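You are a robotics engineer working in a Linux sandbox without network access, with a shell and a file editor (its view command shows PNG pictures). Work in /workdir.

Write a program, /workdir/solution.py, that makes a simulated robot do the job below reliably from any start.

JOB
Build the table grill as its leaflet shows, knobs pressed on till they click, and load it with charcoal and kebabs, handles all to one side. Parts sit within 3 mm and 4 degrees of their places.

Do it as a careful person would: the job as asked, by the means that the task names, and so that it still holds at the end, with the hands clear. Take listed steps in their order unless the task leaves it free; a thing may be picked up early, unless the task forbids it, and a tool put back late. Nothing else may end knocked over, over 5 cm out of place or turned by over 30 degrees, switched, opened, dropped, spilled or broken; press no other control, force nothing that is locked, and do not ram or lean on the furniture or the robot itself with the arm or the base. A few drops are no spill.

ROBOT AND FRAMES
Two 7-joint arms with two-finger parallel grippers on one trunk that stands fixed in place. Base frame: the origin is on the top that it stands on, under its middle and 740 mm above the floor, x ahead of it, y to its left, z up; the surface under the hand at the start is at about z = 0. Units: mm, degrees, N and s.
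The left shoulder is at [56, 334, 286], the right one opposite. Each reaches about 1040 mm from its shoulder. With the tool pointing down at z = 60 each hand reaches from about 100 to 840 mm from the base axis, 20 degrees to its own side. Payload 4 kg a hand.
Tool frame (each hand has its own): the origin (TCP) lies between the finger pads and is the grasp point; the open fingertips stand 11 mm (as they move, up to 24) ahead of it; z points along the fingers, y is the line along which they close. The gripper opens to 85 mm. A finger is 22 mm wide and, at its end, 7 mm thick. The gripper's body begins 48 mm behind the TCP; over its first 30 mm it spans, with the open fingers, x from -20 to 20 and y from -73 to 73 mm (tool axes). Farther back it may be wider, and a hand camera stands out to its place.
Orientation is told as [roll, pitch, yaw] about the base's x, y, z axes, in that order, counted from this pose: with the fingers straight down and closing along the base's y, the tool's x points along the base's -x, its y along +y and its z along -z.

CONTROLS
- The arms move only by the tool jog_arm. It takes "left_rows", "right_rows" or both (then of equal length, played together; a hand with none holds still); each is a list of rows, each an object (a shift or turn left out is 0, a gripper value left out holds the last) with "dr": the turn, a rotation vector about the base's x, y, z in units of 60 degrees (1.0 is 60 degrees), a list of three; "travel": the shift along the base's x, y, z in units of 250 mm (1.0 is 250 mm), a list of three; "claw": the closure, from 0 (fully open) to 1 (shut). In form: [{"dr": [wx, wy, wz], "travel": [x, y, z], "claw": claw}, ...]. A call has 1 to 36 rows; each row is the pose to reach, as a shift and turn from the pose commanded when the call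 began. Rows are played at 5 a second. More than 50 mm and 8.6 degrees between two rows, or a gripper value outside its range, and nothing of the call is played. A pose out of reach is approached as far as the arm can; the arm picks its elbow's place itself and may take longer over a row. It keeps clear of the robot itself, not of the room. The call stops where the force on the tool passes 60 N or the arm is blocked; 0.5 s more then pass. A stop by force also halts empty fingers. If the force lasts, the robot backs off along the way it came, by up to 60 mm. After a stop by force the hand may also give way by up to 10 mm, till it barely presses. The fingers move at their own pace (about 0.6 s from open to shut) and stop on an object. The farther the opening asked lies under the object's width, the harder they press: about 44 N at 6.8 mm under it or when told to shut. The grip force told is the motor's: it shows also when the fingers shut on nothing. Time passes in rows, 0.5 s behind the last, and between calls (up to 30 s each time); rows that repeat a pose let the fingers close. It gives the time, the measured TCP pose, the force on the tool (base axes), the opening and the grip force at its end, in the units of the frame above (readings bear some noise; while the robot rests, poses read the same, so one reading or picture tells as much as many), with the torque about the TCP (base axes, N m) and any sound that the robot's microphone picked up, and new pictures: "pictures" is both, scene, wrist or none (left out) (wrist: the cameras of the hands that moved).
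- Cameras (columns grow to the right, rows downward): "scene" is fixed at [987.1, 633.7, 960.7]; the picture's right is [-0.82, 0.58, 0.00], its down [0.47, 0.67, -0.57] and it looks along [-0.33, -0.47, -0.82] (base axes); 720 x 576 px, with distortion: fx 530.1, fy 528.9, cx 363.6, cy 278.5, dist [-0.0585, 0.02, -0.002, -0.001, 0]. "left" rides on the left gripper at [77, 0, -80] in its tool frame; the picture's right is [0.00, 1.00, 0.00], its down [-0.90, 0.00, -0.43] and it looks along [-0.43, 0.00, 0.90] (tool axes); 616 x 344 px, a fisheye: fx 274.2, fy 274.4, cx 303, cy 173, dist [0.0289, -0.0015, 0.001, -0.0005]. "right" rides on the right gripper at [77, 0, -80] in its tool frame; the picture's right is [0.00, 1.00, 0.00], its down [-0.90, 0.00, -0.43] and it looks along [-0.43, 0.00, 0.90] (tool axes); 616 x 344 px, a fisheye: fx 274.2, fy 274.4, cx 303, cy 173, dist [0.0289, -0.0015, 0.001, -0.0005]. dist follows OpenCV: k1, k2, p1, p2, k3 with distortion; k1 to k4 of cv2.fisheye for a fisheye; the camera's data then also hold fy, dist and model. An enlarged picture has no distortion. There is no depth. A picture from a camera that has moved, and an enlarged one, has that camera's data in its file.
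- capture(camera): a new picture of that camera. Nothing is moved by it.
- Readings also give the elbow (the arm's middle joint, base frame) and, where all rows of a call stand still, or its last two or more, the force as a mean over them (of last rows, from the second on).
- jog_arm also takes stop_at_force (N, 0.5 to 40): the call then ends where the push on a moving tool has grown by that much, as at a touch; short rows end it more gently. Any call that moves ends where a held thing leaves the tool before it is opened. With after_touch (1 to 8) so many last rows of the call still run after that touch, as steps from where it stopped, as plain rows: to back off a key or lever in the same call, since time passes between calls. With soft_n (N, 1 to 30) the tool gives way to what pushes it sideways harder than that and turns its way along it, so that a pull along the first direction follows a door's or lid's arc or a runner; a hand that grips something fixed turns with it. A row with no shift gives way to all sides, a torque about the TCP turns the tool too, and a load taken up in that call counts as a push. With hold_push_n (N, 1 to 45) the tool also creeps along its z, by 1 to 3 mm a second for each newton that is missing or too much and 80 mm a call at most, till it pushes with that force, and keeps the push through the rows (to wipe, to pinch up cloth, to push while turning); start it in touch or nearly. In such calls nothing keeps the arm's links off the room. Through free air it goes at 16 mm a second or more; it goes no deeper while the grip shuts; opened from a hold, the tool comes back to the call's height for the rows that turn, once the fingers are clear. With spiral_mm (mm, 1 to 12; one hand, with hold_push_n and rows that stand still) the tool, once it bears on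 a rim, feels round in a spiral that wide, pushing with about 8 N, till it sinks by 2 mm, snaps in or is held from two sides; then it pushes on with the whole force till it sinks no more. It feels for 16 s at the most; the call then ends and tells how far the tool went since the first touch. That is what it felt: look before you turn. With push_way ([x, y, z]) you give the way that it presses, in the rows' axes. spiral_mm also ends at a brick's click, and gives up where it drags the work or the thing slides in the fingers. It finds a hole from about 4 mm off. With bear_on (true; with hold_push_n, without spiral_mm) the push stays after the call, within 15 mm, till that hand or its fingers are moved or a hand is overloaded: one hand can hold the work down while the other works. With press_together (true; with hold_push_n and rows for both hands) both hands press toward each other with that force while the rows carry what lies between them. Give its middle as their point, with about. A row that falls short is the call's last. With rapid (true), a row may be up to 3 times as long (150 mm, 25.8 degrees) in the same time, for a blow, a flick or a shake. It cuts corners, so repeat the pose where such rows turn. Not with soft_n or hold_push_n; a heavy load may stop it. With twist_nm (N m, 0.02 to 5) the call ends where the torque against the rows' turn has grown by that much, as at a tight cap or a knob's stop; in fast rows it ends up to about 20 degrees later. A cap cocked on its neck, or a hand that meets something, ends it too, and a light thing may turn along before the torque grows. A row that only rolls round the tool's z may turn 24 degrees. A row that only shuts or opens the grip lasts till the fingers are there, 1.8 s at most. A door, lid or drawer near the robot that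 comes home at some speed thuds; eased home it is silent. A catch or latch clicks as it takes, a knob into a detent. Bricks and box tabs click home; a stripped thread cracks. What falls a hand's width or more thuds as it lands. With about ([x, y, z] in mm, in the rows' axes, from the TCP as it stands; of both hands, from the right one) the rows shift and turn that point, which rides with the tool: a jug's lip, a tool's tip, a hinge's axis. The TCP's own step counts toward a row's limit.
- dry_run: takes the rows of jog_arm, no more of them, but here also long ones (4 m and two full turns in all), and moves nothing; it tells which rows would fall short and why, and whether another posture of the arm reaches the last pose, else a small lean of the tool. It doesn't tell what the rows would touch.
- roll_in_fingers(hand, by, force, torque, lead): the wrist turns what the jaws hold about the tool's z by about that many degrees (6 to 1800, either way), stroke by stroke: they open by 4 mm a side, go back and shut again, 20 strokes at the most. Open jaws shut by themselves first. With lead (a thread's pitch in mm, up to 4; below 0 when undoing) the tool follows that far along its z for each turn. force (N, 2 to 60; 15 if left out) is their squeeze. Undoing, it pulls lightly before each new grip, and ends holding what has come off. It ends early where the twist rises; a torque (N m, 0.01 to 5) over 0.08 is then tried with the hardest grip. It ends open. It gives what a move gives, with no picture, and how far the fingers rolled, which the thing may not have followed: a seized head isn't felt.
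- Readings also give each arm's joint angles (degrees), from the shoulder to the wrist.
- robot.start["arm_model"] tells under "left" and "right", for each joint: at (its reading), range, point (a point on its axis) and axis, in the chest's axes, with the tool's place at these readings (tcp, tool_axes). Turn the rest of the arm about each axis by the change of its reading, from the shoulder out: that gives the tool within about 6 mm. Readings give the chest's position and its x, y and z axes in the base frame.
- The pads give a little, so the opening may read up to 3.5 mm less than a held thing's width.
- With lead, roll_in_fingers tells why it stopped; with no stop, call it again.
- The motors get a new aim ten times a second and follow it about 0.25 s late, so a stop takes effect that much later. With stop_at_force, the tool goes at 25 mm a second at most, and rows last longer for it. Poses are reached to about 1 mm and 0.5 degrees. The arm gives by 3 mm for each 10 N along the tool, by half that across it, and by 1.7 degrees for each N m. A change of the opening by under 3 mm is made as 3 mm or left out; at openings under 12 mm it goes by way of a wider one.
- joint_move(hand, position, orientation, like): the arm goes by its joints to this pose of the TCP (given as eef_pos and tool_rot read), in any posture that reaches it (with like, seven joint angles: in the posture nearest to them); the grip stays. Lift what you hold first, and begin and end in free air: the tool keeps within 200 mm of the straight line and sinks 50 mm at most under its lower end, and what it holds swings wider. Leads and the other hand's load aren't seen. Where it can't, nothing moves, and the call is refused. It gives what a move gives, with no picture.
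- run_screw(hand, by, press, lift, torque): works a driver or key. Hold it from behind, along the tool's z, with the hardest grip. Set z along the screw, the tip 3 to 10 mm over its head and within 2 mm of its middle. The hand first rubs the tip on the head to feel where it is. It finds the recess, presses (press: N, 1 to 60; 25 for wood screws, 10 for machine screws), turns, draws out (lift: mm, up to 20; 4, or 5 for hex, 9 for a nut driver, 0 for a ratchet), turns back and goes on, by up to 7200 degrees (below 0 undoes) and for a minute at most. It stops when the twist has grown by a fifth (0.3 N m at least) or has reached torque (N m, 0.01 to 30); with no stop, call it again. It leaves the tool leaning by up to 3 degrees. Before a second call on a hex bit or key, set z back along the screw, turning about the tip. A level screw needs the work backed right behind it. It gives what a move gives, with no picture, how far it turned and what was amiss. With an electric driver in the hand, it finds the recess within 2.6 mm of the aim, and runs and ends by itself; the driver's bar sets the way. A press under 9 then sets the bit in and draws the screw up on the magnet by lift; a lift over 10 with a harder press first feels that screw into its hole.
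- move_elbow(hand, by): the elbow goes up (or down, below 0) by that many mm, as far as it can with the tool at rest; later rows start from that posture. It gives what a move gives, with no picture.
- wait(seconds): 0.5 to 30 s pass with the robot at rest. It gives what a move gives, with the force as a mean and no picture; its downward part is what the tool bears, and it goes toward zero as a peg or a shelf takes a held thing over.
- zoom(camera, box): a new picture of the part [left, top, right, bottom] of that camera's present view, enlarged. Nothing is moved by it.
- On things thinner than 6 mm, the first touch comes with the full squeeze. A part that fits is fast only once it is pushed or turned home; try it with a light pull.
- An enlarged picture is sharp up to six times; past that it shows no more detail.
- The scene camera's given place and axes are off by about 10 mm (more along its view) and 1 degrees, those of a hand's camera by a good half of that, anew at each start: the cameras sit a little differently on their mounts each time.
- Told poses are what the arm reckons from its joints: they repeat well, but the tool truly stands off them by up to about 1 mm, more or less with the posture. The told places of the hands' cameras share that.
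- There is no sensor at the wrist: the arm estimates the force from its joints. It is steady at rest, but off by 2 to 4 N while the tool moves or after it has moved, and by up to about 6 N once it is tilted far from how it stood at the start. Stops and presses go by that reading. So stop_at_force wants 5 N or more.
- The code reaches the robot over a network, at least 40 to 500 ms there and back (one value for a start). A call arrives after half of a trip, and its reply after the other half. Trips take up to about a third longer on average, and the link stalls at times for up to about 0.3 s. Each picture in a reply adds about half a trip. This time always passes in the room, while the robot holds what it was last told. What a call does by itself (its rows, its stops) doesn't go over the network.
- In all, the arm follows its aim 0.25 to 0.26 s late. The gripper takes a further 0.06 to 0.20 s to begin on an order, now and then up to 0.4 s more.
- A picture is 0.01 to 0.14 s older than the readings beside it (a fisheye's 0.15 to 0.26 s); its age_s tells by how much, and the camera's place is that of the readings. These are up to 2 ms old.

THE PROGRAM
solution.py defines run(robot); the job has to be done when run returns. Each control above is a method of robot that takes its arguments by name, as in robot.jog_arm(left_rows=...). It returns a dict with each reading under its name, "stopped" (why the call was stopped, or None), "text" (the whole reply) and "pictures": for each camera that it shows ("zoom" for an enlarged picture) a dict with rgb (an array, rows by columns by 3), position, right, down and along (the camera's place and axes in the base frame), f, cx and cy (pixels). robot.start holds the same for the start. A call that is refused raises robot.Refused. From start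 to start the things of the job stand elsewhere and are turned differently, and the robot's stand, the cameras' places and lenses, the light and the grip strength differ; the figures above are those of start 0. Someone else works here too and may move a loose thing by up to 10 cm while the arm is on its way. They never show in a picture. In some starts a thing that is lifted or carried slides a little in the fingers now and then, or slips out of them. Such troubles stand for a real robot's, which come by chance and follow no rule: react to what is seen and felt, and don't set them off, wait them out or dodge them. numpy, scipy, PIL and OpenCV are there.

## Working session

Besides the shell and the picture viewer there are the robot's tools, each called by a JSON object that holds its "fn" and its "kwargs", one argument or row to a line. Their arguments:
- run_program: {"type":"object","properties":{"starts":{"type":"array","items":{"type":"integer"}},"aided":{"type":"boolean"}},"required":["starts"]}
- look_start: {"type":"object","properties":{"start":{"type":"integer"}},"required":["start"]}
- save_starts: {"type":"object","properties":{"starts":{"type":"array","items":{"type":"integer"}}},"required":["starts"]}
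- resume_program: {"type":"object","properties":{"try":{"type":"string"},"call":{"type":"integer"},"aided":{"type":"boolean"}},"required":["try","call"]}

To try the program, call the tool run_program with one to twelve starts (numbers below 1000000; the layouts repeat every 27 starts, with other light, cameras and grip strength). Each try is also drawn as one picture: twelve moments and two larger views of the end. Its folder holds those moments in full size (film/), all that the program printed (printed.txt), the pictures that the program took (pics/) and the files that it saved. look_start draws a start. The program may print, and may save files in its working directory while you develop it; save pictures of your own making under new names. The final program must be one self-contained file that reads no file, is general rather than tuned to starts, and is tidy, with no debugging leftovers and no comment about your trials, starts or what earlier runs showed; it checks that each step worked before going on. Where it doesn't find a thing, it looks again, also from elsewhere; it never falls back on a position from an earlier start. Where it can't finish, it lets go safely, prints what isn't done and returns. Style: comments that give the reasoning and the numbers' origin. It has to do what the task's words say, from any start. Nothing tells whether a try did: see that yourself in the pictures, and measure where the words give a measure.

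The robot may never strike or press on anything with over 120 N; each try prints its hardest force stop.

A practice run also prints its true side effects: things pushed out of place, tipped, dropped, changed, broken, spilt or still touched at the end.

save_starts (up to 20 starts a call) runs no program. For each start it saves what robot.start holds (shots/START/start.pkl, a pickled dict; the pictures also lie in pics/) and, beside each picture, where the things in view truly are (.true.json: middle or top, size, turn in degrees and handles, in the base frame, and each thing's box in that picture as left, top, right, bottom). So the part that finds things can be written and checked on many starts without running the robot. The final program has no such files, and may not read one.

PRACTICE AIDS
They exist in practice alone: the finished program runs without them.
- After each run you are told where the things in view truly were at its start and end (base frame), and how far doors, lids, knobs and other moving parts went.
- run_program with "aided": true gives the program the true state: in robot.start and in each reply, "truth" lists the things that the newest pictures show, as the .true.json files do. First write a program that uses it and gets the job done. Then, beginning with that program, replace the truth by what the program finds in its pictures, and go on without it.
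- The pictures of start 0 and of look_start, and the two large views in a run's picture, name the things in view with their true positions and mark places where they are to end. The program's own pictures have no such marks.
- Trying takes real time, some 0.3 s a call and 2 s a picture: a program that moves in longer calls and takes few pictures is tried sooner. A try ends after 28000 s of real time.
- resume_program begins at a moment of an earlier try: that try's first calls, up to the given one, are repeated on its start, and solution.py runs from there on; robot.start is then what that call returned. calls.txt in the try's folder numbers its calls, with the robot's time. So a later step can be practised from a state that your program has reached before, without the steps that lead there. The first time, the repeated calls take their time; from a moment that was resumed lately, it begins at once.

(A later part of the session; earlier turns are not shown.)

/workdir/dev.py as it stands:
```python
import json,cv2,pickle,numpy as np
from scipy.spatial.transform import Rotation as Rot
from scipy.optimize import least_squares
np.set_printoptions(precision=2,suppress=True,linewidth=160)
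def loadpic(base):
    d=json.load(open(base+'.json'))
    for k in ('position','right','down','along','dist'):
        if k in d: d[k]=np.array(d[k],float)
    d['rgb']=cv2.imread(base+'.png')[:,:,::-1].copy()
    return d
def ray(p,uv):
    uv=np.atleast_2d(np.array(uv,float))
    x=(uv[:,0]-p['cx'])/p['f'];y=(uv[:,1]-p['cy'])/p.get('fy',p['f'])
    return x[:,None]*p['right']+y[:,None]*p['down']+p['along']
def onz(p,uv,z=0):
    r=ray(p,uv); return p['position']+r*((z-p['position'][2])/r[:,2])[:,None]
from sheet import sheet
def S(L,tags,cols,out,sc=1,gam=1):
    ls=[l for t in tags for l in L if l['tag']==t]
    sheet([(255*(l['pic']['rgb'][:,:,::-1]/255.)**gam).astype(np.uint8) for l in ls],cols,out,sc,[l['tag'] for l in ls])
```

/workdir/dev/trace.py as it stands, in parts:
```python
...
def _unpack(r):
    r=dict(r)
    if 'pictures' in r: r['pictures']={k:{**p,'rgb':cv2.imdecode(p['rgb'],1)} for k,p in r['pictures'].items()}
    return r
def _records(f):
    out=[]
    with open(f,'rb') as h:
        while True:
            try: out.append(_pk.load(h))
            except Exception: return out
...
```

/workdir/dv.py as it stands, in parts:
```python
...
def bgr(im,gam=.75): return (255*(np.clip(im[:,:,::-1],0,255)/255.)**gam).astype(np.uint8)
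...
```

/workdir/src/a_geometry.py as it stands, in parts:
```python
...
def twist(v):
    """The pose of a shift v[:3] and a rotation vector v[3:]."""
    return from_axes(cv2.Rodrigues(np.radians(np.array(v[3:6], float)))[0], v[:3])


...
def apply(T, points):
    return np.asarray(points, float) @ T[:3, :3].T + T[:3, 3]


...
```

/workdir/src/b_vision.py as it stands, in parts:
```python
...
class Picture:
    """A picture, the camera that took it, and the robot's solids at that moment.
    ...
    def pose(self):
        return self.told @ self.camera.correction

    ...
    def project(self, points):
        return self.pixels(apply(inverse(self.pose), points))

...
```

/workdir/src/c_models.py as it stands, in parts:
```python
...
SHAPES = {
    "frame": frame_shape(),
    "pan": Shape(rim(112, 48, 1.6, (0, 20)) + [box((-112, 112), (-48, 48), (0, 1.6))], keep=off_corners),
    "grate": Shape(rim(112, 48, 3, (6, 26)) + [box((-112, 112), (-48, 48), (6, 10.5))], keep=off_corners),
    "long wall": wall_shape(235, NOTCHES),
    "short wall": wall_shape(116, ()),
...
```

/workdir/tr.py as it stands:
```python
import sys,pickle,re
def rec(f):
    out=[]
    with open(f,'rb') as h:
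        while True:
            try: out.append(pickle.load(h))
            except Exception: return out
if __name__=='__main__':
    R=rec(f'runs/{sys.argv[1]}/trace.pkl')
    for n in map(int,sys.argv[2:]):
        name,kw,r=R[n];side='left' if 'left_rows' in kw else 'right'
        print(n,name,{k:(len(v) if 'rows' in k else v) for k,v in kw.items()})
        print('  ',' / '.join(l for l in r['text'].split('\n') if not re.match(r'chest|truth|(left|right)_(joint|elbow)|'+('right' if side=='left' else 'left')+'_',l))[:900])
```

```bash
cd /workdir && cat src/c_models.py src/e_calibrate.py src/f_search.py; cat dev/log.py dev/trace.py; cat resume.sh mock.py dv.py
```

```text
# ----------------------------------------------------------------------------
# The parts, as measured in enlarged pictures. A part's frame has its origin
# under its middle, x along its length and z up.
# ----------------------------------------------------------------------------
def four_ways(*solids):
    return [s * [sx, sy, 1] for s in solids for sx in (-1, 1) for sy in (-1, 1)]


def rim(half_length, half_width, thick, zs):
    long = box((-half_length, half_length), (half_width - thick, half_width), zs)
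    short = box((half_length - thick, half_length), (-half_width, half_width), zs)
    return [long, long * [1, -1, 1], short, short * [-1, 1, 1]]


def rounded_box(xs, ys, zs, bevel):
    spans = np.array([xs, ys, zs], float)
    return np.vstack([box(*(spans + np.outer(np.arange(3) != k, [bevel, -bevel]))) for k in range(3)])


def prism(outline, axis, ends):
    """An outline in the plane across an axis, drawn out along that axis."""
    return np.vstack([np.insert(np.array(outline, float), axis, e, 1) for e in ends])


PLATE_TOP, POST_TOP, PIN_TOP = 17.5, 109.0, 120.0
PIN_X, PIN_Y = 125.0, 65.0  # the walls' middle planes cross at the pins
WALL_HEIGHT, NOTCH_DEPTH, NOTCHES = 90.0, 12.0, (-75.0, -25.0, 25.0, 75.0)


def frame_shape():
    parts = [box((119, 132), (59, 72), (PLATE_TOP, POST_TOP)),
             lathe([(3, POST_TOP), (3, PIN_TOP - 1), (2, PIN_TOP)], (PIN_X, PIN_Y), 20)]
    for side in (-1, 1):
        # A slot is 4.3 mm wide, with a mouth of 8.5 mm, between cheeks 8 mm long.
        cheek = np.array([(6, PLATE_TOP), (2.15, PLATE_TOP), (2.15, POST_TOP - 2),
                          (4.25, POST_TOP), (6, POST_TOP)]) * [side, 1]
        parts += [prism(cheek + [PIN_Y, 0], 0, (111, 119)), prism(cheek + [PIN_X, 0], 1, (51, 59))]
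    rails = [box((-80.5, 80.5), (50.4, 53.4), (PLATE_TOP, 21)),
             box((114.2, 117.2), (-30.3, 30.3), (PLATE_TOP, 21))]
    plate = box((-137, 137), (-77, 77), (16, PLATE_TOP))
    return Shape([plate, *rails, *(r * [-1, -1, 1] for r in rails), *four_ways(*parts)])


def off_corners(points, _):
    """The corners of pan and grate are round, unlike the boxes that stand for them."""
    return (np.abs(points[:, 0]) < 105) | (np.abs(points[:, 1]) < 41)


def wall_shape(length, notches):
    """A plate 3 mm thick; a notch is 16 mm wide at its top and 6 mm at its foot."""
    half, low = length / 2, WALL_HEIGHT - NOTCH_DEPTH if notches else WALL_HEIGHT
    outlines = [[(-half, 0), (half, 0), (half, low), (-half, low)]]
    if notches:
        lefts = [(-half, -half)] + [(n + 3, n + 8) for n in notches]
        rights = [(n - 3, n - 8) for n in notches] + [(half, half)]
        outlines += [[(a, low), (b, WALL_HEIGHT), (d, WALL_HEIGHT), (c, low)]
                     for (a, b), (c, d) in zip(lefts, rights)]
    return Shape([prism(o, 1, (-1.5, 1.5)) for o in outlines], 1.5,
                 lambda p, t: (np.abs(t[:, 1]) > 0.5) | (np.round(p @ [1, 0, 1] / 1.5) % 2 == 0))


def kebab_shape():
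    """The handle is at +x; the meat is centred on the origin, the skewer 12 mm up."""
    profile = [(4, -49.5), (9.8, -44), (12.2, -37.5), (12.2, 37.5), (9.8, 44), (4, 49.5)]
    shape = Shape([rounded_box((79, 126.5), (-7, 7), (6, 18), 1.2),
                   box((-87.5, 79), (-1.5, 1.5), (11.2, 12.8)),
                   lathe(profile)[:, [2, 0, 1]] + [0, 0, 12]], 3.0)
    shape.creased[:] = False  # all is rounded or thin, so only outlines show
    return shape


HEXAGON = [(16.5 * np.cos(a), 14.3 + 16.5 * np.sin(a)) for a in np.radians(range(0, 360, 60))]
SHAPES = {
    "frame": frame_shape(),
    "pan": Shape(rim(112, 48, 1.6, (0, 20)) + [box((-112, 112), (-48, 48), (0, 1.6))], keep=off_corners),
    "grate": Shape(rim(112, 48, 3, (6, 26)) + [box((-112, 112), (-48, 48), (6, 10.5))], keep=off_corners),
    "long wall": wall_shape(235, NOTCHES),
    "short wall": wall_shape(116, ()),
    "knob": Shape([lathe([(12.5, 0), (12.5, 16.15), (10.65, 18)], sides=32)]),
    "briquette": Shape([prism(HEXAGON, 0, (-27, 27))], 2.0),
    "kebab": kebab_shape(),
    "rack": Shape([box((-85, 85), (-83, 83), (0, 10)), box((-40, 40), (-72, 72), (10, 35))], 20.0),
    "tray": Shape(rim(115, 115, 5, (0, 10)) + [box((-115, 115), (-115, 115), (0, 3))], 20.0),
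    # An A3 sheet leans at 60 degrees on a wedge. Its origin is the middle of its foot.
    "leaflet": Shape([prism([(0, 0), (-148.5, 257), (-148.5, 0)], 1, (-210, 210))], 8.0,
                     lambda p, t: p @ [257, 0, 148.5] > -100),
}

# ----------------------------------------------------------------------------
# The gripper, in the tool's frame.
# ----------------------------------------------------------------------------
DOWN = np.diag([-1.0, 1.0, -1.0, 1.0])  # the tool at roll, pitch and yaw 0
FULL_GAP, PAD_THICK, PAD_HALF = 85.0, 6.6, 11.0
# The hand camera as drawn: at [77, 0, -80], leaning 25.5 degrees toward the fingers.
MOUNT = pose(77, 0, -80) @ turn(y=-25.5) @ turn(z=90)


def tips_ahead(gap):
    """How far the fingertips stand ahead of the TCP; they swing out as they close."""
    return np.interp(gap, (0, 17, 34, 47, 59, 72, 85), (24.2, 24.2, 23.5, 21.9, 19.6, 16.1, 11.4))


def pads(gap):
    tip, r = tips_ahead(gap), 4.9
    arc = [(PAD_HALF - r + r * np.cos(a), tip - r + r * np.sin(a)) for a in np.radians(range(0, 91, 15))]
    outline = [(s * x, z) for x, z in arc + [(PAD_HALF, tip - 37.2)] for s in (-1, 1)]
    return [prism(outline, 1, (s * gap / 2, s * (gap / 2 + PAD_THICK))) for s in (-1, 1)]


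@functools.lru_cache(maxsize=None)
def gripper(gap):
    """The gripper's envelope at a whole number of mm of opening, from side views of it."""
    tip, half = tips_ahead(gap), gap / 2
    knuckle_y = np.interp(gap, (0, 25, 58, 85), (61, 64, 69, 73))
    knuckle_z = np.interp(gap, (0, 25, 58, 85), (-61, -68, -76, -85))
    finger = [box((-8, 8), (half + PAD_THICK, half + 12), (tip - 38, tip - 6)),
              prism([(half + 2, tip - 37), (half + 18, tip - 37), (half + 31, tip - 46),
                     (knuckle_y, knuckle_z), (knuckle_y - 5, knuckle_z - 8), (42, -90), (8, -80)], 0, (-19.5, 19.5))]
    body = [box((-19, 19), (-42, 42), (-100, -48)), lathe([(40, -150), (40, -98)], sides=8),
            box((-55, -33), (-17, 17), (-119, -81)), box((35, 80), (-47, 47), (-165, -135))]
    return Shape(pads(gap) + finger + [f * [1, -1, 1] for f in finger] + body, 6.0)


# The hand camera's own housing can touch things, but never stands in its view.
CAMERA_HOUSING = Shape([box((62, 98), (-15, 15), (-115, -76))], 6.0)


# ----------------------------------------------------------------------------
# Calibration. The cameras sit up to about 10 mm and 1 degree off their told
# places, and the walls have only 1 mm of play in their slots.
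# ----------------------------------------------------------------------------
OPEN_PADS = Shape(pads(FULL_GAP), 1.5)


def seen_by(picture, shape, place, screens=Solids(), camera_error=lambda x: np.eye(4)):
    """The sight of a shape whose pose in the room is place(x)."""
    view = inverse(picture.pose)
    return Sight(picture, shape, lambda x: inverse(camera_error(x)) @ view @ place(x),
                 (picture.robot + screens).at(view))


def calibrate_hand(camera, of_pads, of_frame, frame):
    """Correct a hand camera's mount, and return the frame's pose as this hand sees it.

    The open pads tie the camera to the tool; the frame, which must come out the same
    from all sides, fixes its angles."""
    def pad_sight(error):
        view = inverse(MOUNT @ camera.correction)
        return Sight(of_pads, OPEN_PADS, lambda x: inverse(error(x)) @ view)

    camera.correction = np.eye(4)
    unknowns = Unknowns()
    mount = unknowns.add(5, 0.3)
    camera.correction = mount(Fit([pad_sight(mount)], unknowns.sigma, 4000, 90).x)
    for spread in (1.0, 0.2):
        unknowns = Unknowns()
        mount = unknowns.add(1.5 * spread, 0.7 * spread)
        move = unknowns.add((7 * spread, 7 * spread, 0.5), (0, 0, 3 * spread))
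        sights = [pad_sight(mount)]
        for picture in of_frame:
            # The arm's own reckoning is off by a few tenths, differently in each posture.
            slack = unknowns.add(0.3, 0.05)
            sights.append(seen_by(picture, SHAPES["frame"], lambda x, T=frame: T @ move(x),
                                  camera_error=lambda x, s=slack: mount(x) @ s(x)))
        fit = Fit(sights, unknowns.sigma, 3000)
        camera.correction, frame = camera.correction @ mount(fit.x), frame @ move(fit.x)
    return frame, fit


def calibrate_scene(camera, pictures, frame):
    """Correct the scene camera on the frame, in the whole view and then enlarged."""
    camera.correction = np.eye(4)
    for picture, spread in zip(pictures, (1.0, 0.15)):
        unknowns = Unknowns()
        # Turning about the frame, not the camera, keeps the frame still in the picture.
        error = unknowns.add(25 * spread, 0.8)
        fit = Fit([seen_by(picture, SHAPES["frame"], lambda x: frame @ error(x))], unknowns.sigma, 4000)
        camera.correction = inverse(picture.told) @ frame @ inverse(error(fit.x)) @ inverse(frame) @ picture.pose
    return fit


# ----------------------------------------------------------------------------
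# Finding things. Pictures from several sides are laid onto a level plane; what
# lies at that height falls together, and the rest smears out.
# ----------------------------------------------------------------------------
REACHED_AREA = np.array([(170.0, -480.0), (930.0, 640.0)])  # all that the arms reach ahead


def ramp(value, zero, one):
    return np.clip((value - zero) / (one - zero), 0, 1)


def tones(picture, colours):
    """How much colours look like each material. They are taken relative to the table's,
    the commonest bright colour, which cancels exposure and colour cast."""
    if not hasattr(picture, "white"):
        spots = box(*(np.arange(a, b, 20) for a, b in REACHED_AREA.T), (0,))
        seen = picture.sample(picture.project(spots[in_view(picture, spots)])[None])[0]
        picture.white = np.median(seen[seen.mean(1) >= np.percentile(seen.mean(1), 60)], 0)
    r, g, b = np.moveaxis(colours / picture.white, -1, 0)
    light = (r + g + b) / 3
    red, yellow = (r - g) / (light + 0.1), (g - b) / (light + 0.1)
    neutral = ramp(np.abs(red), 0.14, 0.07) * ramp(yellow, 0.16, 0.08)
    return {"black": ramp(light, 0.72, 0.52) * neutral,
            "coal": ramp(light, 0.55, 0.38) * neutral,
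            "steel": np.maximum(ramp(light, 0.9, 0.7), ramp(yellow, -0.02, -0.07)) * ramp(light, 0.3, 0.45) * neutral,
            "green": ramp(red, -0.06, -0.14) * ramp(yellow, 0.0, 0.06),
            "meat": ramp(red, 0.2, 0.33) * ramp(yellow, 0.45, 0.33),
            "brass": ramp(yellow, 0.22, 0.4)}


def in_view(picture, points, screens=Solids()):
    local = apply(inverse(picture.pose), points)
    # The fisheye's picture fades to black about 60 degrees off its axis.
    seen = picture.holds(picture.pixels(local), 2) & (unit(local)[:, 2] > np.cos(np.radians(58)))
    seen[seen] = ~(picture.robot + screens).hide(points[seen], picture.pose[:3, 3])
    return seen


class TopView:
    """The mean tones and edge directions of some pictures on the plane at a height."""

    STEP = 2.0

    def __init__(self, pictures, screens, area, height, tone):
        self.corner = area[0]
        xs, ys = (np.arange(a, b, self.STEP) for a, b in area.T)
        grid = np.stack(np.meshgrid(xs, ys, [height], indexing="ij"), -1)[:, :, 0]
        coarse = grid[1::3, 1::3]
        total, self.views = np.zeros(grid.shape, np.float32), np.zeros(grid.shape[:2], np.float32)
        for picture in pictures:
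            seen = in_view(picture, coarse.reshape(-1, 3), screens).reshape(coarse.shape[:2])
            if seen.any():
                seen = cv2.resize(seen.astype(np.float32), self.views.shape[::-1]) > 0.99
                colours = picture.sample(picture.project(grid))
                level = np.log(colours + 40)
                gx, gy = np.gradient(level, axis=(0, 1))
                # Edge directions are doubled, so that both sides of a line add up.
                doubled = np.mean((gx + 1j * gy) ** 2, -1)
                edge = doubled / (np.abs(doubled) + 0.04 ** 2)
                total += seen[..., None] * np.dstack([tones(picture, colours)[tone], edge.real, edge.imag])
                self.views += seen
        total /= np.maximum(self.views, 1)[..., None]
        self.tone, self.edges = total[..., 0].copy(), total[..., 1] + 1j * total[..., 2]

    def best_places(self, look, count):
        """The places, with yaw and score, where a look matches best."""
        best, yaws = np.zeros(self.views.shape, np.float32), np.zeros(self.views.shape)
        for yaw in look.yaws:
            score = look.score(self, yaw)
            yaws[score > best], best = yaw, np.maximum(best, score)
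        peaks = np.argwhere((best == cv2.dilate(best, np.ones((9, 9), np.uint8))) & (best > 0.15))
        peaks = sorted(map(tuple, peaks), key=lambda p: -best[p])[:count]
        return [(*(self.corner + self.STEP * np.array(p)), yaws[p], best[p]) for p in peaks]


class Look:
    """How a part looks from above: a rectangle of one tone at some height, with edges
    along all its sides, and with other tones in a margin round it."""

    def __init__(self, tone, height, length, width, margin=8.0):
        self.tone, self.height, self.margin = tone, height, margin
        self.half = np.array([length, width]) / 2
        # From one yaw to the next, the rectangle's ends move by 5 mm.
        self.yaws = np.linspace(0, 180, int(np.pi * length / 10), endpoint=False)

    def score(self, view, yaw):
        def mean(layer, where):
            return cv2.filter2D(layer, -1, np.float32(where / where.sum()), borderType=cv2.BORDER_CONSTANT)

        reach = int((np.linalg.norm(self.half) + self.margin) / view.STEP) + 3
        steps = np.arange(-reach, reach + 1) * view.STEP
        z = (steps[:, None] + 1j * steps) * np.exp(-1j * np.radians(yaw))
        past_end, past_side = np.abs(z.real) - self.half[0], np.abs(z.imag) - self.half[1]
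        outside = np.maximum(past_end, past_side)
        tone = mean(view.tone, outside < 0)
        if self.margin:
            tone *= 1 - mean(view.tone, (outside > 3) & (outside < 3 + self.margin))
        across = np.float32((view.edges * np.exp(-2j * np.radians(yaw))).real)
        border = np.abs(outside) < 3
        sides = [mean(-across, border & (past_side > past_end) & (s * z.imag > 0)) for s in (-1, 1)]
        if self.half[1] > 5:  # a wall is too thin to show its ends
            sides += [mean(across, border & (past_side <= past_end) & (s * z.real > 0)) for s in (-1, 1)]
        edges = np.prod(np.maximum(sides, 0.02), 0) ** (1 / len(sides))
        return np.sqrt(np.maximum(tone, 0) * edges)


LOOKS = {
    "frame": Look("black", PLATE_TOP, 274, 154),
    "pan": Look("steel", 19, 224, 96, margin=0),
    "grate": Look("black", 24, 224, 96),
    "long wall": Look("green", 94, 235, 4),
    "short wall": Look("green", 96, 116, 4),
    "kebab": Look("meat", 17, 96, 23),
    "briquette": Look("coal", 20, 54, 30),
    "knob": Look("brass", 14, 22, 22),
}
# ---- development only: logs what the program does ----
import time as _t
_L=open('dev.log','w') if __name__!='dv' else None
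def _log(*a):
    n=globals().get('REC');s='%3d'%n.n if n else ''
    print(s,*a,file=_L,flush=True)
_FITS=[]
def _wrap(cls,name,before=None,after=None):
    f=getattr(cls,name)
    def g(*a,**k):
        if before: before(*a,**k)
        try: r=f(*a,**k)
        except Trouble as e:
            if not hasattr(e,'told'): e.told=1;_log('TROUBLE in',name,e);_shot('trouble')
            raise
        if after: after(r,*a,**k)
        return r
    setattr(cls,name,g)
def _p(T): return '[%.1f %.1f %.1f | %.1f %.1f]'%(*T[:3,3],yaw_of(T),tilt_of(T))
def _f(v): return '['+' '.join('%.1f'%x for x in v)+']'
def _shot(tag):
    if not _FITS or not _FITS[-1].sights: return
    out={}
    for s in _FITS[-1].sights:
        im=out.setdefault(id(s.picture),(255*(np.clip(s.picture.smooth[:,:,::-1],0,255)/255.)**.7).astype(np.uint8).copy())
        for p,h in zip(s.pixels,getattr(s,'hits',np.zeros(len(s.pixels)))): cv2.circle(im,tuple(np.round(p*16).astype(int)),16,(0,255,0) if h else (0,0,255),-1,cv2.LINE_AA,4)
    ims=list(out.values())[:3];H=max(i.shape[0] for i in ims)
    import os;os.makedirs('fits',exist_ok=True)
    cv2.imwrite('fits/%04d_%s.jpg'%(REC.n,tag),np.hstack([np.pad(i,((0,H-i.shape[0]),(0,0),(0,0))) for i in ims]))
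_wrap(Fit,'__init__',after=lambda r,s,*a,**k:(_FITS.clear(),_FITS.append(s)))
def _sup(): return ' '.join('%.2f/%d'%(_FITS[-1].support_of([s]),s.outline.sum()) for s in _FITS[-1].sights)
def _play(r,h,poses,gap=None,**o):
    if o or not r or h.heard or gap==0:
        _log('   play',h.side[0],o and list(o.values()),'stop=%s'%str(h.stopped)[:70] if not r else '',h.heard,'err',_f(h.pose[:3,3]-poses[-1][:3,3]),'F',_f(h.force),'M',_f(np.array(REC.last[h.side+'_ft_torque'])*10),'gap',h.gap)
_wrap(Hand,'play',after=_play)
_wrap(Hand,'swing_elbow',lambda h,p:_S.update(e=h.elbow.copy(),f=h.elbow_fault(h.angles,p),T=h.pose),lambda r,h,p:_log('   swing',h.side,_f(_S['e']),'->',_f(h.elbow),'fault %.0f -> %.0f'%(_S['f'],h.elbow_fault(h.angles,p)),'tool',_f(difference(_S['T'],h.pose))))
def _rd(r,h,reply):
    import re
    m=re.findall(r'.*leant.*',reply.get('text',''))
    if m: _log('   LEANT',m,_f(h.elbow))
_wrap(Hand,'read',after=_rd)
_wrap(Bench,'drive',after=lambda r,b,h,T,g:apart(h.pose,T)[0]>2 and _log('   drive missed',_f(h.pose[:3,3]-T[:3,3])))
_wrap(Survey,'find',after=lambda r,s,k,c,p,*a,**kw:_log('find',k,' '.join(('+' if q in s.bench.parts else '')+'%.2f/%.2f'%q.rating+(_f([*q.pose[:3,3],yaw_of(q.pose)]) if q in s.bench.parts else '') for _,q in sorted(s.rated,key=lambda r:-r[0])[:c+1])))
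_wrap(Survey,'find_leaflet',after=lambda r,s,*a:_log('leaflet',[_p(p.pose) for p in s.bench.all('leaflet')]))
_wrap(Survey,'calibrate',after=lambda r,s:_log('calibrated',_p(s.bench.frame.pose),[_f(difference(np.eye(4),c.correction)) for c in [h.camera for h in s.bench.hands]+[s.bench.scene]]))
_S={}
def _b4pick(j,h,g,p): _S['T']=p.pose.copy();_log('PICK',p.kind,h.side,_p(p.pose),'lean %.0f'%tilt_of(g.tool),'w',g.width,'cpu %.0f'%_t.process_time())
_wrap(Job,'pick',_b4pick,lambda r,j,h,g,p:(_log('   picked; moved',_f(difference(_S['T'],p.pose)),_sup()),_shot('pick')))
def _b4m(j,h,p,*a): _S['T']=p.pose.copy();_S['F']=j.bench.frame.pose.copy();_S['piv']=a[3].copy()
def _am(r,j,h,p,place,*a):
    F=j.bench.frame.pose
    _log('   measure',('in hand '+_f(difference(_S['piv'],p.pose@inverse(_S['T'])@_S['piv']))+' F '+_f(h.force)) if h.load else 'SEATED '+_f(difference(F@place,p.pose)),'frame',_f(difference(_S['F'],F)[[0,1,2,5]]),_sup(),'LOST' if r is None else '');_shot('held' if h.load else 'seated')
_wrap(Job,'measure',_b4m,_am)
_wrap(Job,'next_move');_wrap(Survey,'first_look')
_wrap(Job,'set_aside',lambda j,h,g,p:_log('   aside',_p(p)))
_wrap(Job,'seat',lambda j,h,g,s,p:_log('   to',_p(p)))
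# ---- development only: records every call; can replay an earlier record first ----
import pickle as _pk, time as _tm, os as _os
np.set_printoptions(precision=2,suppress=True,linewidth=170)
def _pack(r):
    r=dict(r)
    if 'pictures' in r: r['pictures']={k:{**p,'rgb':cv2.imencode('.png',np.ascontiguousarray(p['rgb']),[cv2.IMWRITE_PNG_COMPRESSION,1])[1]} for k,p in r['pictures'].items()}
    return r
def _unpack(r):
    r=dict(r)
    if 'pictures' in r: r['pictures']={k:{**p,'rgb':cv2.imdecode(p['rgb'],1)} for k,p in r['pictures'].items()}
    return r
def _records(f):
    out=[]
    with open(f,'rb') as h:
        while True:
            try: out.append(_pk.load(h))
            except Exception: return out
class EndOfRecord(BaseException): pass
class Recorder:
    def __init__(s,robot,old=None,upto=0,write=True):
        s.robot=robot;s.n=0;s.old=_records(old)[:upto+1] if old else []
        s.Refused=robot.Refused if robot else type('Refused',(Exception,),{})
        s.f=open('trace.pkl','wb') if write else None
        s.start=_unpack(s.old[0][2]) if s.old else robot.start
        s.last=s.start;s._put('start',{},s.start)
    def _put(s,name,kw,r):
        if s.f: _pk.dump((name,kw,_pack(r)),s.f);s.f.flush()
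    def __getattr__(s,name):
        def call(**kw):
            s.n+=1
            if s.n<len(s.old):
                if s.old[s.n][0]!=name: raise EndOfRecord(f'call {s.n}: {name} but recorded {s.old[s.n][0]}')
                kw,r=s.old[s.n][1],_unpack(s.old[s.n][2])
            elif s.robot is None: raise EndOfRecord(f'call {s.n}: {name} {str(kw)[:200]}')
            else: r=getattr(s.robot,name)(**kw)
            s._put(name,kw,r);s.last=r
            return r
        return call
REPLAY=None
_run=run
def run(robot):
    global REC
    REC=Recorder(robot,*(REPLAY or ()))
    t=_tm.time()
    try: _run(REC)
    finally: print('real %.0f s, cpu %.0f s, %d calls'%(_tm.time()-t,_tm.process_time(),REC.n))
#!/bin/bash
# resume.sh RUN CALL : build a solution that replays the recorded calls, then goes on live
python build.py dev/log.py dev/trace.py && sed -i "s#^REPLAY=None#REPLAY=('/workdir/runs/$1/trace.pkl',$2)#" solution.py
# runs solution.py offline against a recorded trace (replays as long as the calls agree)
import sys,os,runpy
run=os.path.abspath(sys.argv[1]);os.makedirs('/tmp/mock',exist_ok=True);sol=os.path.abspath('solution.py');os.chdir('/tmp/mock')
g={'__name__':'m'};exec(compile(open(sol).read(),sol,'exec'),g)
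g['REC']=g['Recorder'](None,run+'/trace.pkl',int(sys.argv[2]) if len(sys.argv)>2 else 99999,False)
try: g['_run'](g['REC'])
except g['EndOfRecord'] as e: print('end of record',e)
from dev import *
import glob,time,os,sys
def src(which='abcdefghijklmnop',g=None):
    for p in sorted(glob.glob('src/*.py')):
        if p[4] in which: exec(compile(open(p).read(),p,'exec'),globals())
src()
def run(robot): pass
exec(open('dev/trace.py').read())
def bgr(im,gam=.75): return (255*(np.clip(im[:,:,::-1],0,255)/255.)**gam).astype(np.uint8)
def draw(sights,k=1,gam=.7):
    out={}
    for s in sights:
        if id(s.picture) not in out:
            out[id(s.picture)]=cv2.resize(bgr(s.picture.smooth,gam),None,fx=k,fy=k,interpolation=cv2.INTER_CUBIC)
        im=out[id(s.picture)]
        for p,h in zip(s.pixels,getattr(s,'hits',np.ones(len(s.pixels)))):
            cv2.circle(im,tuple(np.round(((p+.5)*k-.5)*16).astype(int)),16,(0,255,0) if h else (0,0,255),-1,cv2.LINE_AA,4)
    return list(out.values())
def survey(n):
    import io,contextlib
    g=dict(globals());exec(open('dev/x2.py').read(),g)
    rec=Recorder(None,f'runs/008_start{n}/trace.pkl',999,False)
    with contextlib.redirect_stdout(io.StringIO()): L,R,sc=g['run'](rec)
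    truth=json.load(open(f'shots/{n}/pics/000_scene.true.json'))['things']
    return L,R,sc,g['LOG'],truth
STARTS=[3,7,8,13,15,19,22,23,24,26]
def kind_of(name):
    for k,w in (('frame','frame'),('pan','pan'),('grate','grate'),('long wall','long'),('short wall','short'),('briquette','briq'),('kebab','kebab')):
        if w in name: return k
def true_pose(t):
    k=kind_of(t['name']);x,y,_=t['centre'];z=t['foot_top_z'][0]
    if k=='kebab': return k,pose(x,y,z,t['yaw']-90)@pose(-19.5)
    if k=='briquette': return k,pose(x,y,z,t['yaw']+90)
    return k,pose(x,y,z,t['yaw'])
def calibrated(n):
    L,R,sc,LOG,truth=survey(n)
    c=pickle.load(open('calib.pkl','rb'))[n]
    L.camera.correction,R.camera.correction,sc.correction=c[:3]
    return L,R,sc,LOG,[true_pose(t) for t in truth if kind_of(t['name'])]
```

```bash
cd /workdir && ls runs runs/012_start0 runs/012_start0/fits && tail -40 runs/012_start0/dev.log && tail -20 runs/012_start0/calls.txt
```

```text
runs:
003_start0
004_start23
005_start0
006_start0
007_start0
008_start13
008_start15
008_start19
008_start22
008_start23
008_start24
008_start26
008_start3
008_start7
008_start8
009_start0
010_start0
011_start0
012_start0

runs/012_start0:
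calls.txt
dev.log
film
film.png
fits
pics
printed.txt
solution.py
trace.pkl

runs/012_start0/fits:
0056_pick.jpg
0059_held.jpg
0065_seated.jpg
0069_trouble.jpg
  3    swing left [204.9 470.0 654.8] -> [188.0 434.8 673.0] fault 31 -> 0 tool [-0.2 0.2 0.4 0.0 0.0 0.1]
 20 find frame +0.50/0.66[517.9 95.3 0.0 94.6] 0.32/0.30
 50 calibrated [523.3 98.5 -0.7 | 94.2 0.0] ['[1.2 -3.1 3.2 0.2 0.4 -0.1]', '[-2.3 -0.8 -7.0 -0.7 -0.8 0.2]', '[-6.1 8.5 -9.0 0.2 0.0 -0.4]']
 52 leaflet ['[355.5 77.0 0.0 | 0.2 0.0]']
 52 find long wall +0.49/0.94[547.6 -180.3 10.0 105.6] +0.53/0.79[507.3 -191.8 10.0 105.2] 0.29/0.57
 52 find short wall +0.56/0.87[629.1 -158.2 10.0 106.0] +0.54/0.86[589.0 -169.3 10.0 105.6]
 52 find grate +0.70/0.91[461.5 413.4 0.0 77.8] 0.50/0.82
 52 find pan +0.60/0.92[761.4 -265.6 0.0 88.0] 0.41/0.76
 52 find kebab +0.58/0.94[691.1 504.8 4.0 -3.8] +0.59/0.93[687.4 448.9 4.0 -3.8] +0.60/0.92[680.1 337.5 4.0 -3.9] +0.61/0.91[683.8 393.3 4.0 -3.8] 0.61/0.66
 52 find briquette +0.63/1.00[782.1 93.3 0.0 53.9] +0.66/0.94[663.8 39.9 0.0 9.5] +0.57/0.98[799.7 181.5 0.0 62.6] +0.60/0.95[724.8 -64.9 0.0 38.2] +0.54/0.96[805.2 -66.1 0.0 40.8]
 52 find knob +0.57/0.98[399.9 128.3 0.0 90.0] +0.52/1.00[750.7 261.0 0.0 60.0] +0.47/0.98[698.0 148.2 0.0 30.0] +0.42/1.00[705.2 97.6 0.0 30.0]
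 52 PICK pan right [761.4 -265.6 0.0 | 88.0 0.0] lean 0 w 1.6 cpu 25
 55    play r [9.0]   err [-0.1 -0.8 -0.4] F [1.1 -0.3 -0.3] M [-1.1 1.7 -1.6] gap 22.2
 56    play r {}   err [-0.1 -0.8 -0.1] F [0.6 -0.1 -0.1] M [-1.2 1.1 -2.1] gap 2.7
 56    picked; moved [-4.6 -0.9 0.0 0.0 0.0 -0.4] 1.00/118
 56    to [0.0 0.0 17.5 | 0.0 0.0]
 59    measure in hand [0.9 -0.9 1.0 0.3 -0.1 -0.0] F [2.4 -1.1 -3.2] frame [0.4 -1.4 -0.8 0.1] 0.94/103 0.80/248 0.87/121 0.89/576 
 61    play r [9.0]   err [0.4 0.4 3.4] F [1.6 0.2 2.1] M [-3.2 3.4 0.0] gap 2.7
 65    measure SEATED [0.1 -0.1 0.6 -0.0 0.1 0.0] frame [0.6 0.1 0.5 -0.0] 1.00/118 0.76/235 1.00/136 0.90/715 
 65 PICK grate left [461.5 413.4 0.0 | 77.8 0.0] lean 0 w 3 cpu 27
 69    play l [9.0] stop=stopped in row 3 (left hand): the force on the tool changed by as much  err [0.0 0.2 13.9] F [-0.4 -0.9 -0.4] M [0.6 -1.1 1.4] gap 21.4
 69 TROUBLE in pick the fingers met something over a grate
50 88.4 s zoom
51 88.8 s zoom
52 89.0 s capture
53 111.4 s jog_arm
54 111.5 s zoom
55 114.9 s jog_arm
56 116.3 s jog_arm
57 120.6 s jog_arm
58 120.7 s zoom
59 120.9 s zoom
60 122.2 s jog_arm
61 127.5 s jog_arm
62 129.1 s jog_arm
63 130.3 s jog_arm
64 130.4 s zoom
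65 130.6 s zoom
66 137.0 s jog_arm
67 140.8 s jog_arm
68 140.9 s zoom
69 144.1 s jog_arm
```

View /workdir/runs/012_start0/fits/0069_trouble.jpg

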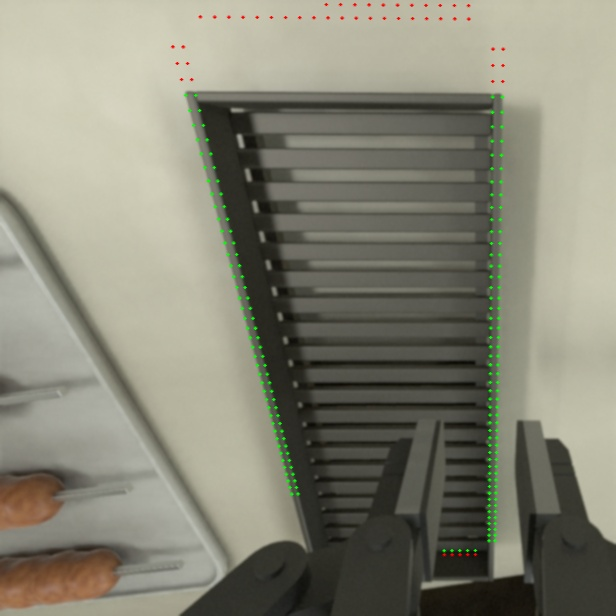

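```bash
cd /workdir && cat runs/012_start0/printed.txt | head -60; python tr.py 012_start0 66 67 69
```

```text
real 205 s, cpu 27 s, 69 calls
Traceback (most recent call last):
  File "solution.py", line 1617, in run
    try: _run(REC)
         ~~~~^^^^^
  File "solution.py", line 1512, in run
    Job(robot).work()
    ~~~~~~~~~~~~~~~^^
  File "solution.py", line 1507, in work
    self.next_move(kind)
    ~~~~~~~~~~~~~~^^^^^^
  File "solution.py", line 1526, in g
    try: r=f(*a,**k)
           ~^^^^^^^^
  File "solution.py", line 1496, in next_move
    self.pick(move.hand, move.grip, part)
    ~~~~~~~~~^^^^^^^^^^^^^^^^^^^^^^^^^^^^
  File "solution.py", line 1526, in g
    try: r=f(*a,**k)
           ~^^^^^^^^
  File "solution.py", line 1408, in pick
    raise Trouble(f"the fingers met something over a {part.kind}")
<run_path>.Trouble: the fingers met something over a grate
66 jog_arm {'right_rows': 20}
   t: 137.0 / right_eef_pos: [389.2, -269.4, 350.6] / right_tool_rot: [-0.1, -0.2, -90.1] / right_force: [1.4, 1.2, -1.5] / right_mean force: [1.15, 0.85, -1.6] / right_ft_torque: [-0.19, 0.18, -0.11] / right_finger_gap: 14.0 / right_grasp_force: 0.0 / right joints allow a turn about the tool's z of: [250.0, -90.0]
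67 jog_arm {'left_rows': 12}
   t: 140.8 / left_eef_pos: [416.4, 424.0, 96.2] / left_tool_rot: [0.2, -0.1, 77.8] / left_force: [0.1, -1.2, 0.0] / left_ft_torque: [0.18, 0.01, 0.0] / left_finger_gap: 21.4 / left_grasp_force: 0.0 / left joints allow a turn about the tool's z of: [130.0, -360.0]
69 jog_arm {'left_rows': 4, 'stop_at_force': 9.0}
   t: 144.1 / left_eef_pos: [409.9, 420.4, 50.1] / left_tool_rot: [0.3, -0.1, 77.8] / left_force: [-0.4, -0.9, -0.4] / left_ft_torque: [0.06, -0.11, 0.14] / left_finger_gap: 21.4 / left_grasp_force: 0.4 / left joints allow a turn about the tool's z of: [130.0, -360.0] / stopped in row 3 (left hand): the force on the tool changed by as much as was asked; the commanded pose now lies on the row's line, as far along as the tool got
```

```bash
cd /workdir && python - <<'E'
import pickle
from dv import *
R=_records('runs/012_start0/trace.pkl') if '_records' in globals() else None
import dv
R=dv._records('runs/012_start0/trace.pkl')
for n in (52,54,58,59,64,65,68,69):
    name,kw,r=R[n]
    print(n,name,[k for k in r if k not in ('pictures','text')][:40])
    for t in r.get('truth',[]) if isinstance(r.get('truth',[]),list) else r['truth'].get('things',[]):
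        if 'grate' in t['name']: print(t)
E
python tr.py 012_start0 56 61 62; cat build.py
```

```text
52 capture ['stopped', 'taken', 'truth']
{'name': 'iron coal grate', 'centre': [460.0, 417.0, 13.0], 'size': [224.0, 96.0, 26.0], 'yaw': 78.0, 'tilt': 0, 'foot_top_z': [0.0, 26.0]}
54 zoom ['stopped', '1.57 times; it has an f, cx and cy of its own', 'truth']
{'name': 'iron coal grate', 'centre': [460.0, 417.0, 13.0], 'size': [224.0, 96.0, 26.0], 'yaw': 78.0, 'tilt': 0, 'foot_top_z': [0.0, 26.0]}
58 zoom ['stopped', '1.10 times; it has an f, cx and cy of its own', 'truth']
{'name': 'iron coal grate', 'centre': [460.0, 417.0, 13.0], 'size': [224.0, 96.0, 26.0], 'yaw': 78.0, 'tilt': 0, 'foot_top_z': [0.0, 26.0]}
59 zoom ['stopped', '3.64 times; it has an f, cx and cy of its own', 'truth']
{'name': 'iron coal grate', 'centre': [460.0, 417.0, 13.0], 'size': [224.0, 96.0, 26.0], 'yaw': 78.0, 'tilt': 0, 'foot_top_z': [0.0, 26.0]}
64 zoom ['stopped', '1.55 times; it has an f, cx and cy of its own', 'truth']
{'name': 'iron coal grate', 'centre': [460.0, 417.0, 13.0], 'size': [224.0, 96.0, 26.0], 'yaw': 78.0, 'tilt': 0, 'foot_top_z': [0.0, 26.0]}
65 zoom ['stopped', '3.63 times; it has an f, cx and cy of its own', 'truth']
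{'name': 'iron coal grate', 'centre': [460.0, 417.0, 13.0], 'size': [224.0, 96.0, 26.0], 'yaw': 78.0, 'tilt': 0, 'foot_top_z': [0.0, 26.0]}
68 zoom ['stopped', '1.49 times; it has an f, cx and cy of its own', 'truth']
{'name': 'iron coal grate', 'centre': [456.0, 471.0, 13.0], 'size': [224.0, 96.0, 26.0], 'yaw': 78.0, 'tilt': 0, 'foot_top_z': [0.0, 26.0]}
69 jog_arm ['stopped', 't', 'left_eef_pos', 'left_tool_rot', 'left_force', 'left_ft_torque', 'left_finger_gap', 'left_grasp_force', 'left_joint angles', 'left_elbow', 'right_eef_pos', 'right_tool_rot', 'right_force', 'right_ft_torque', 'right_finger_gap', 'right_grasp_force', 'right_joint angles', 'right_elbow', "left joints allow a turn about the tool's z of", 'chest position', 'chest axes', 'stopped in row 3 (left hand)', 'truth']
{'name': 'iron coal grate', 'centre': [456.0, 471.0, 13.0], 'size': [224.0, 96.0, 26.0], 'yaw': 78.0, 'tilt': 0, 'foot_top_z': [0.0, 26.0]}
56 jog_arm {'right_rows': 2}
   t: 116.3 / right_eef_pos: [713.7, -268.5, 30.3] / right_tool_rot: [0.1, 0.0, -92.4] / right_force: [0.6, -0.1, -0.1] / right_mean force: [0.93, -0.2, -0.14] / right_ft_torque: [-0.12, 0.11, -0.21] / right_finger_gap: 2.7 / right_grasp_force: 39.2 / right joints allow a turn about the tool's z of: [280.0, -110.0]
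61 jog_arm {'right_rows': 4, 'stop_at_force': 9.0}
   t: 127.5 / right_eef_pos: [477.7, 95.5, 49.3] / right_tool_rot: [0.5, 0.2, -85.7] / right_force: [1.6, 0.2, 2.1] / right_ft_torque: [-0.32, 0.34, 0.0] / right_finger_gap: 2.7 / right_grasp_force: 39.4 / right joints allow a turn about the tool's z of: [260.0, -160.0]
62 jog_arm {'right_rows': 2}
   t: 129.1 / right_eef_pos: [477.6, 95.4, 49.4] / right_tool_rot: [0.4, 0.2, -85.7] / right_force: [2.4, 0.7, -2.3] / right_mean force: [2.39, 0.77, -2.66] / right_ft_torque: [-0.21, 0.35, -0.05] / right_finger_gap: 14.0 / right_grasp_force: 0.0 / right joints allow a turn about the tool's z of: [260.0, -160.0]
import sys,glob
parts=sorted(glob.glob('src/*.py'))
if len(sys.argv)>1 and sys.argv[1]=='--only': 
    parts=[p for p in parts if p[4] in sys.argv[2]]; extra=sys.argv[3:]
else: extra=sys.argv[1:]
open('solution.py','w').write(''.join(open(p).read() for p in parts)+''.join('\n\n'+open(p).read() for p in extra))
```

```bash
cd /workdir && cat > t25.py <<'E'
from dv import *
import dv
R=dv._records('runs/012_start0/trace.pkl')
r=dv._unpack(R[68][2])
class C: correction=twist([1.2,-3.1,3.2,.2,.4,-.1])
p=Picture(r['pictures']['zoom'],C)
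print(r['pictures']['zoom'].get('age_s'))
im=bgr(p.smooth).copy()
for T,c in ((pose(456,471,0,78),(0,255,0)),(pose(461.5,413.4,0,77.8),(0,0,255))):
    for q in p.project(apply(T,SHAPES['grate'].points[SHAPES['grate'].points[:,2]>25])): cv2.circle(im,tuple(int(v) for v in q),1,c,-1)
cv2.imwrite('view/a.png',im)
E
python t25.py
```

```text
0.234
```

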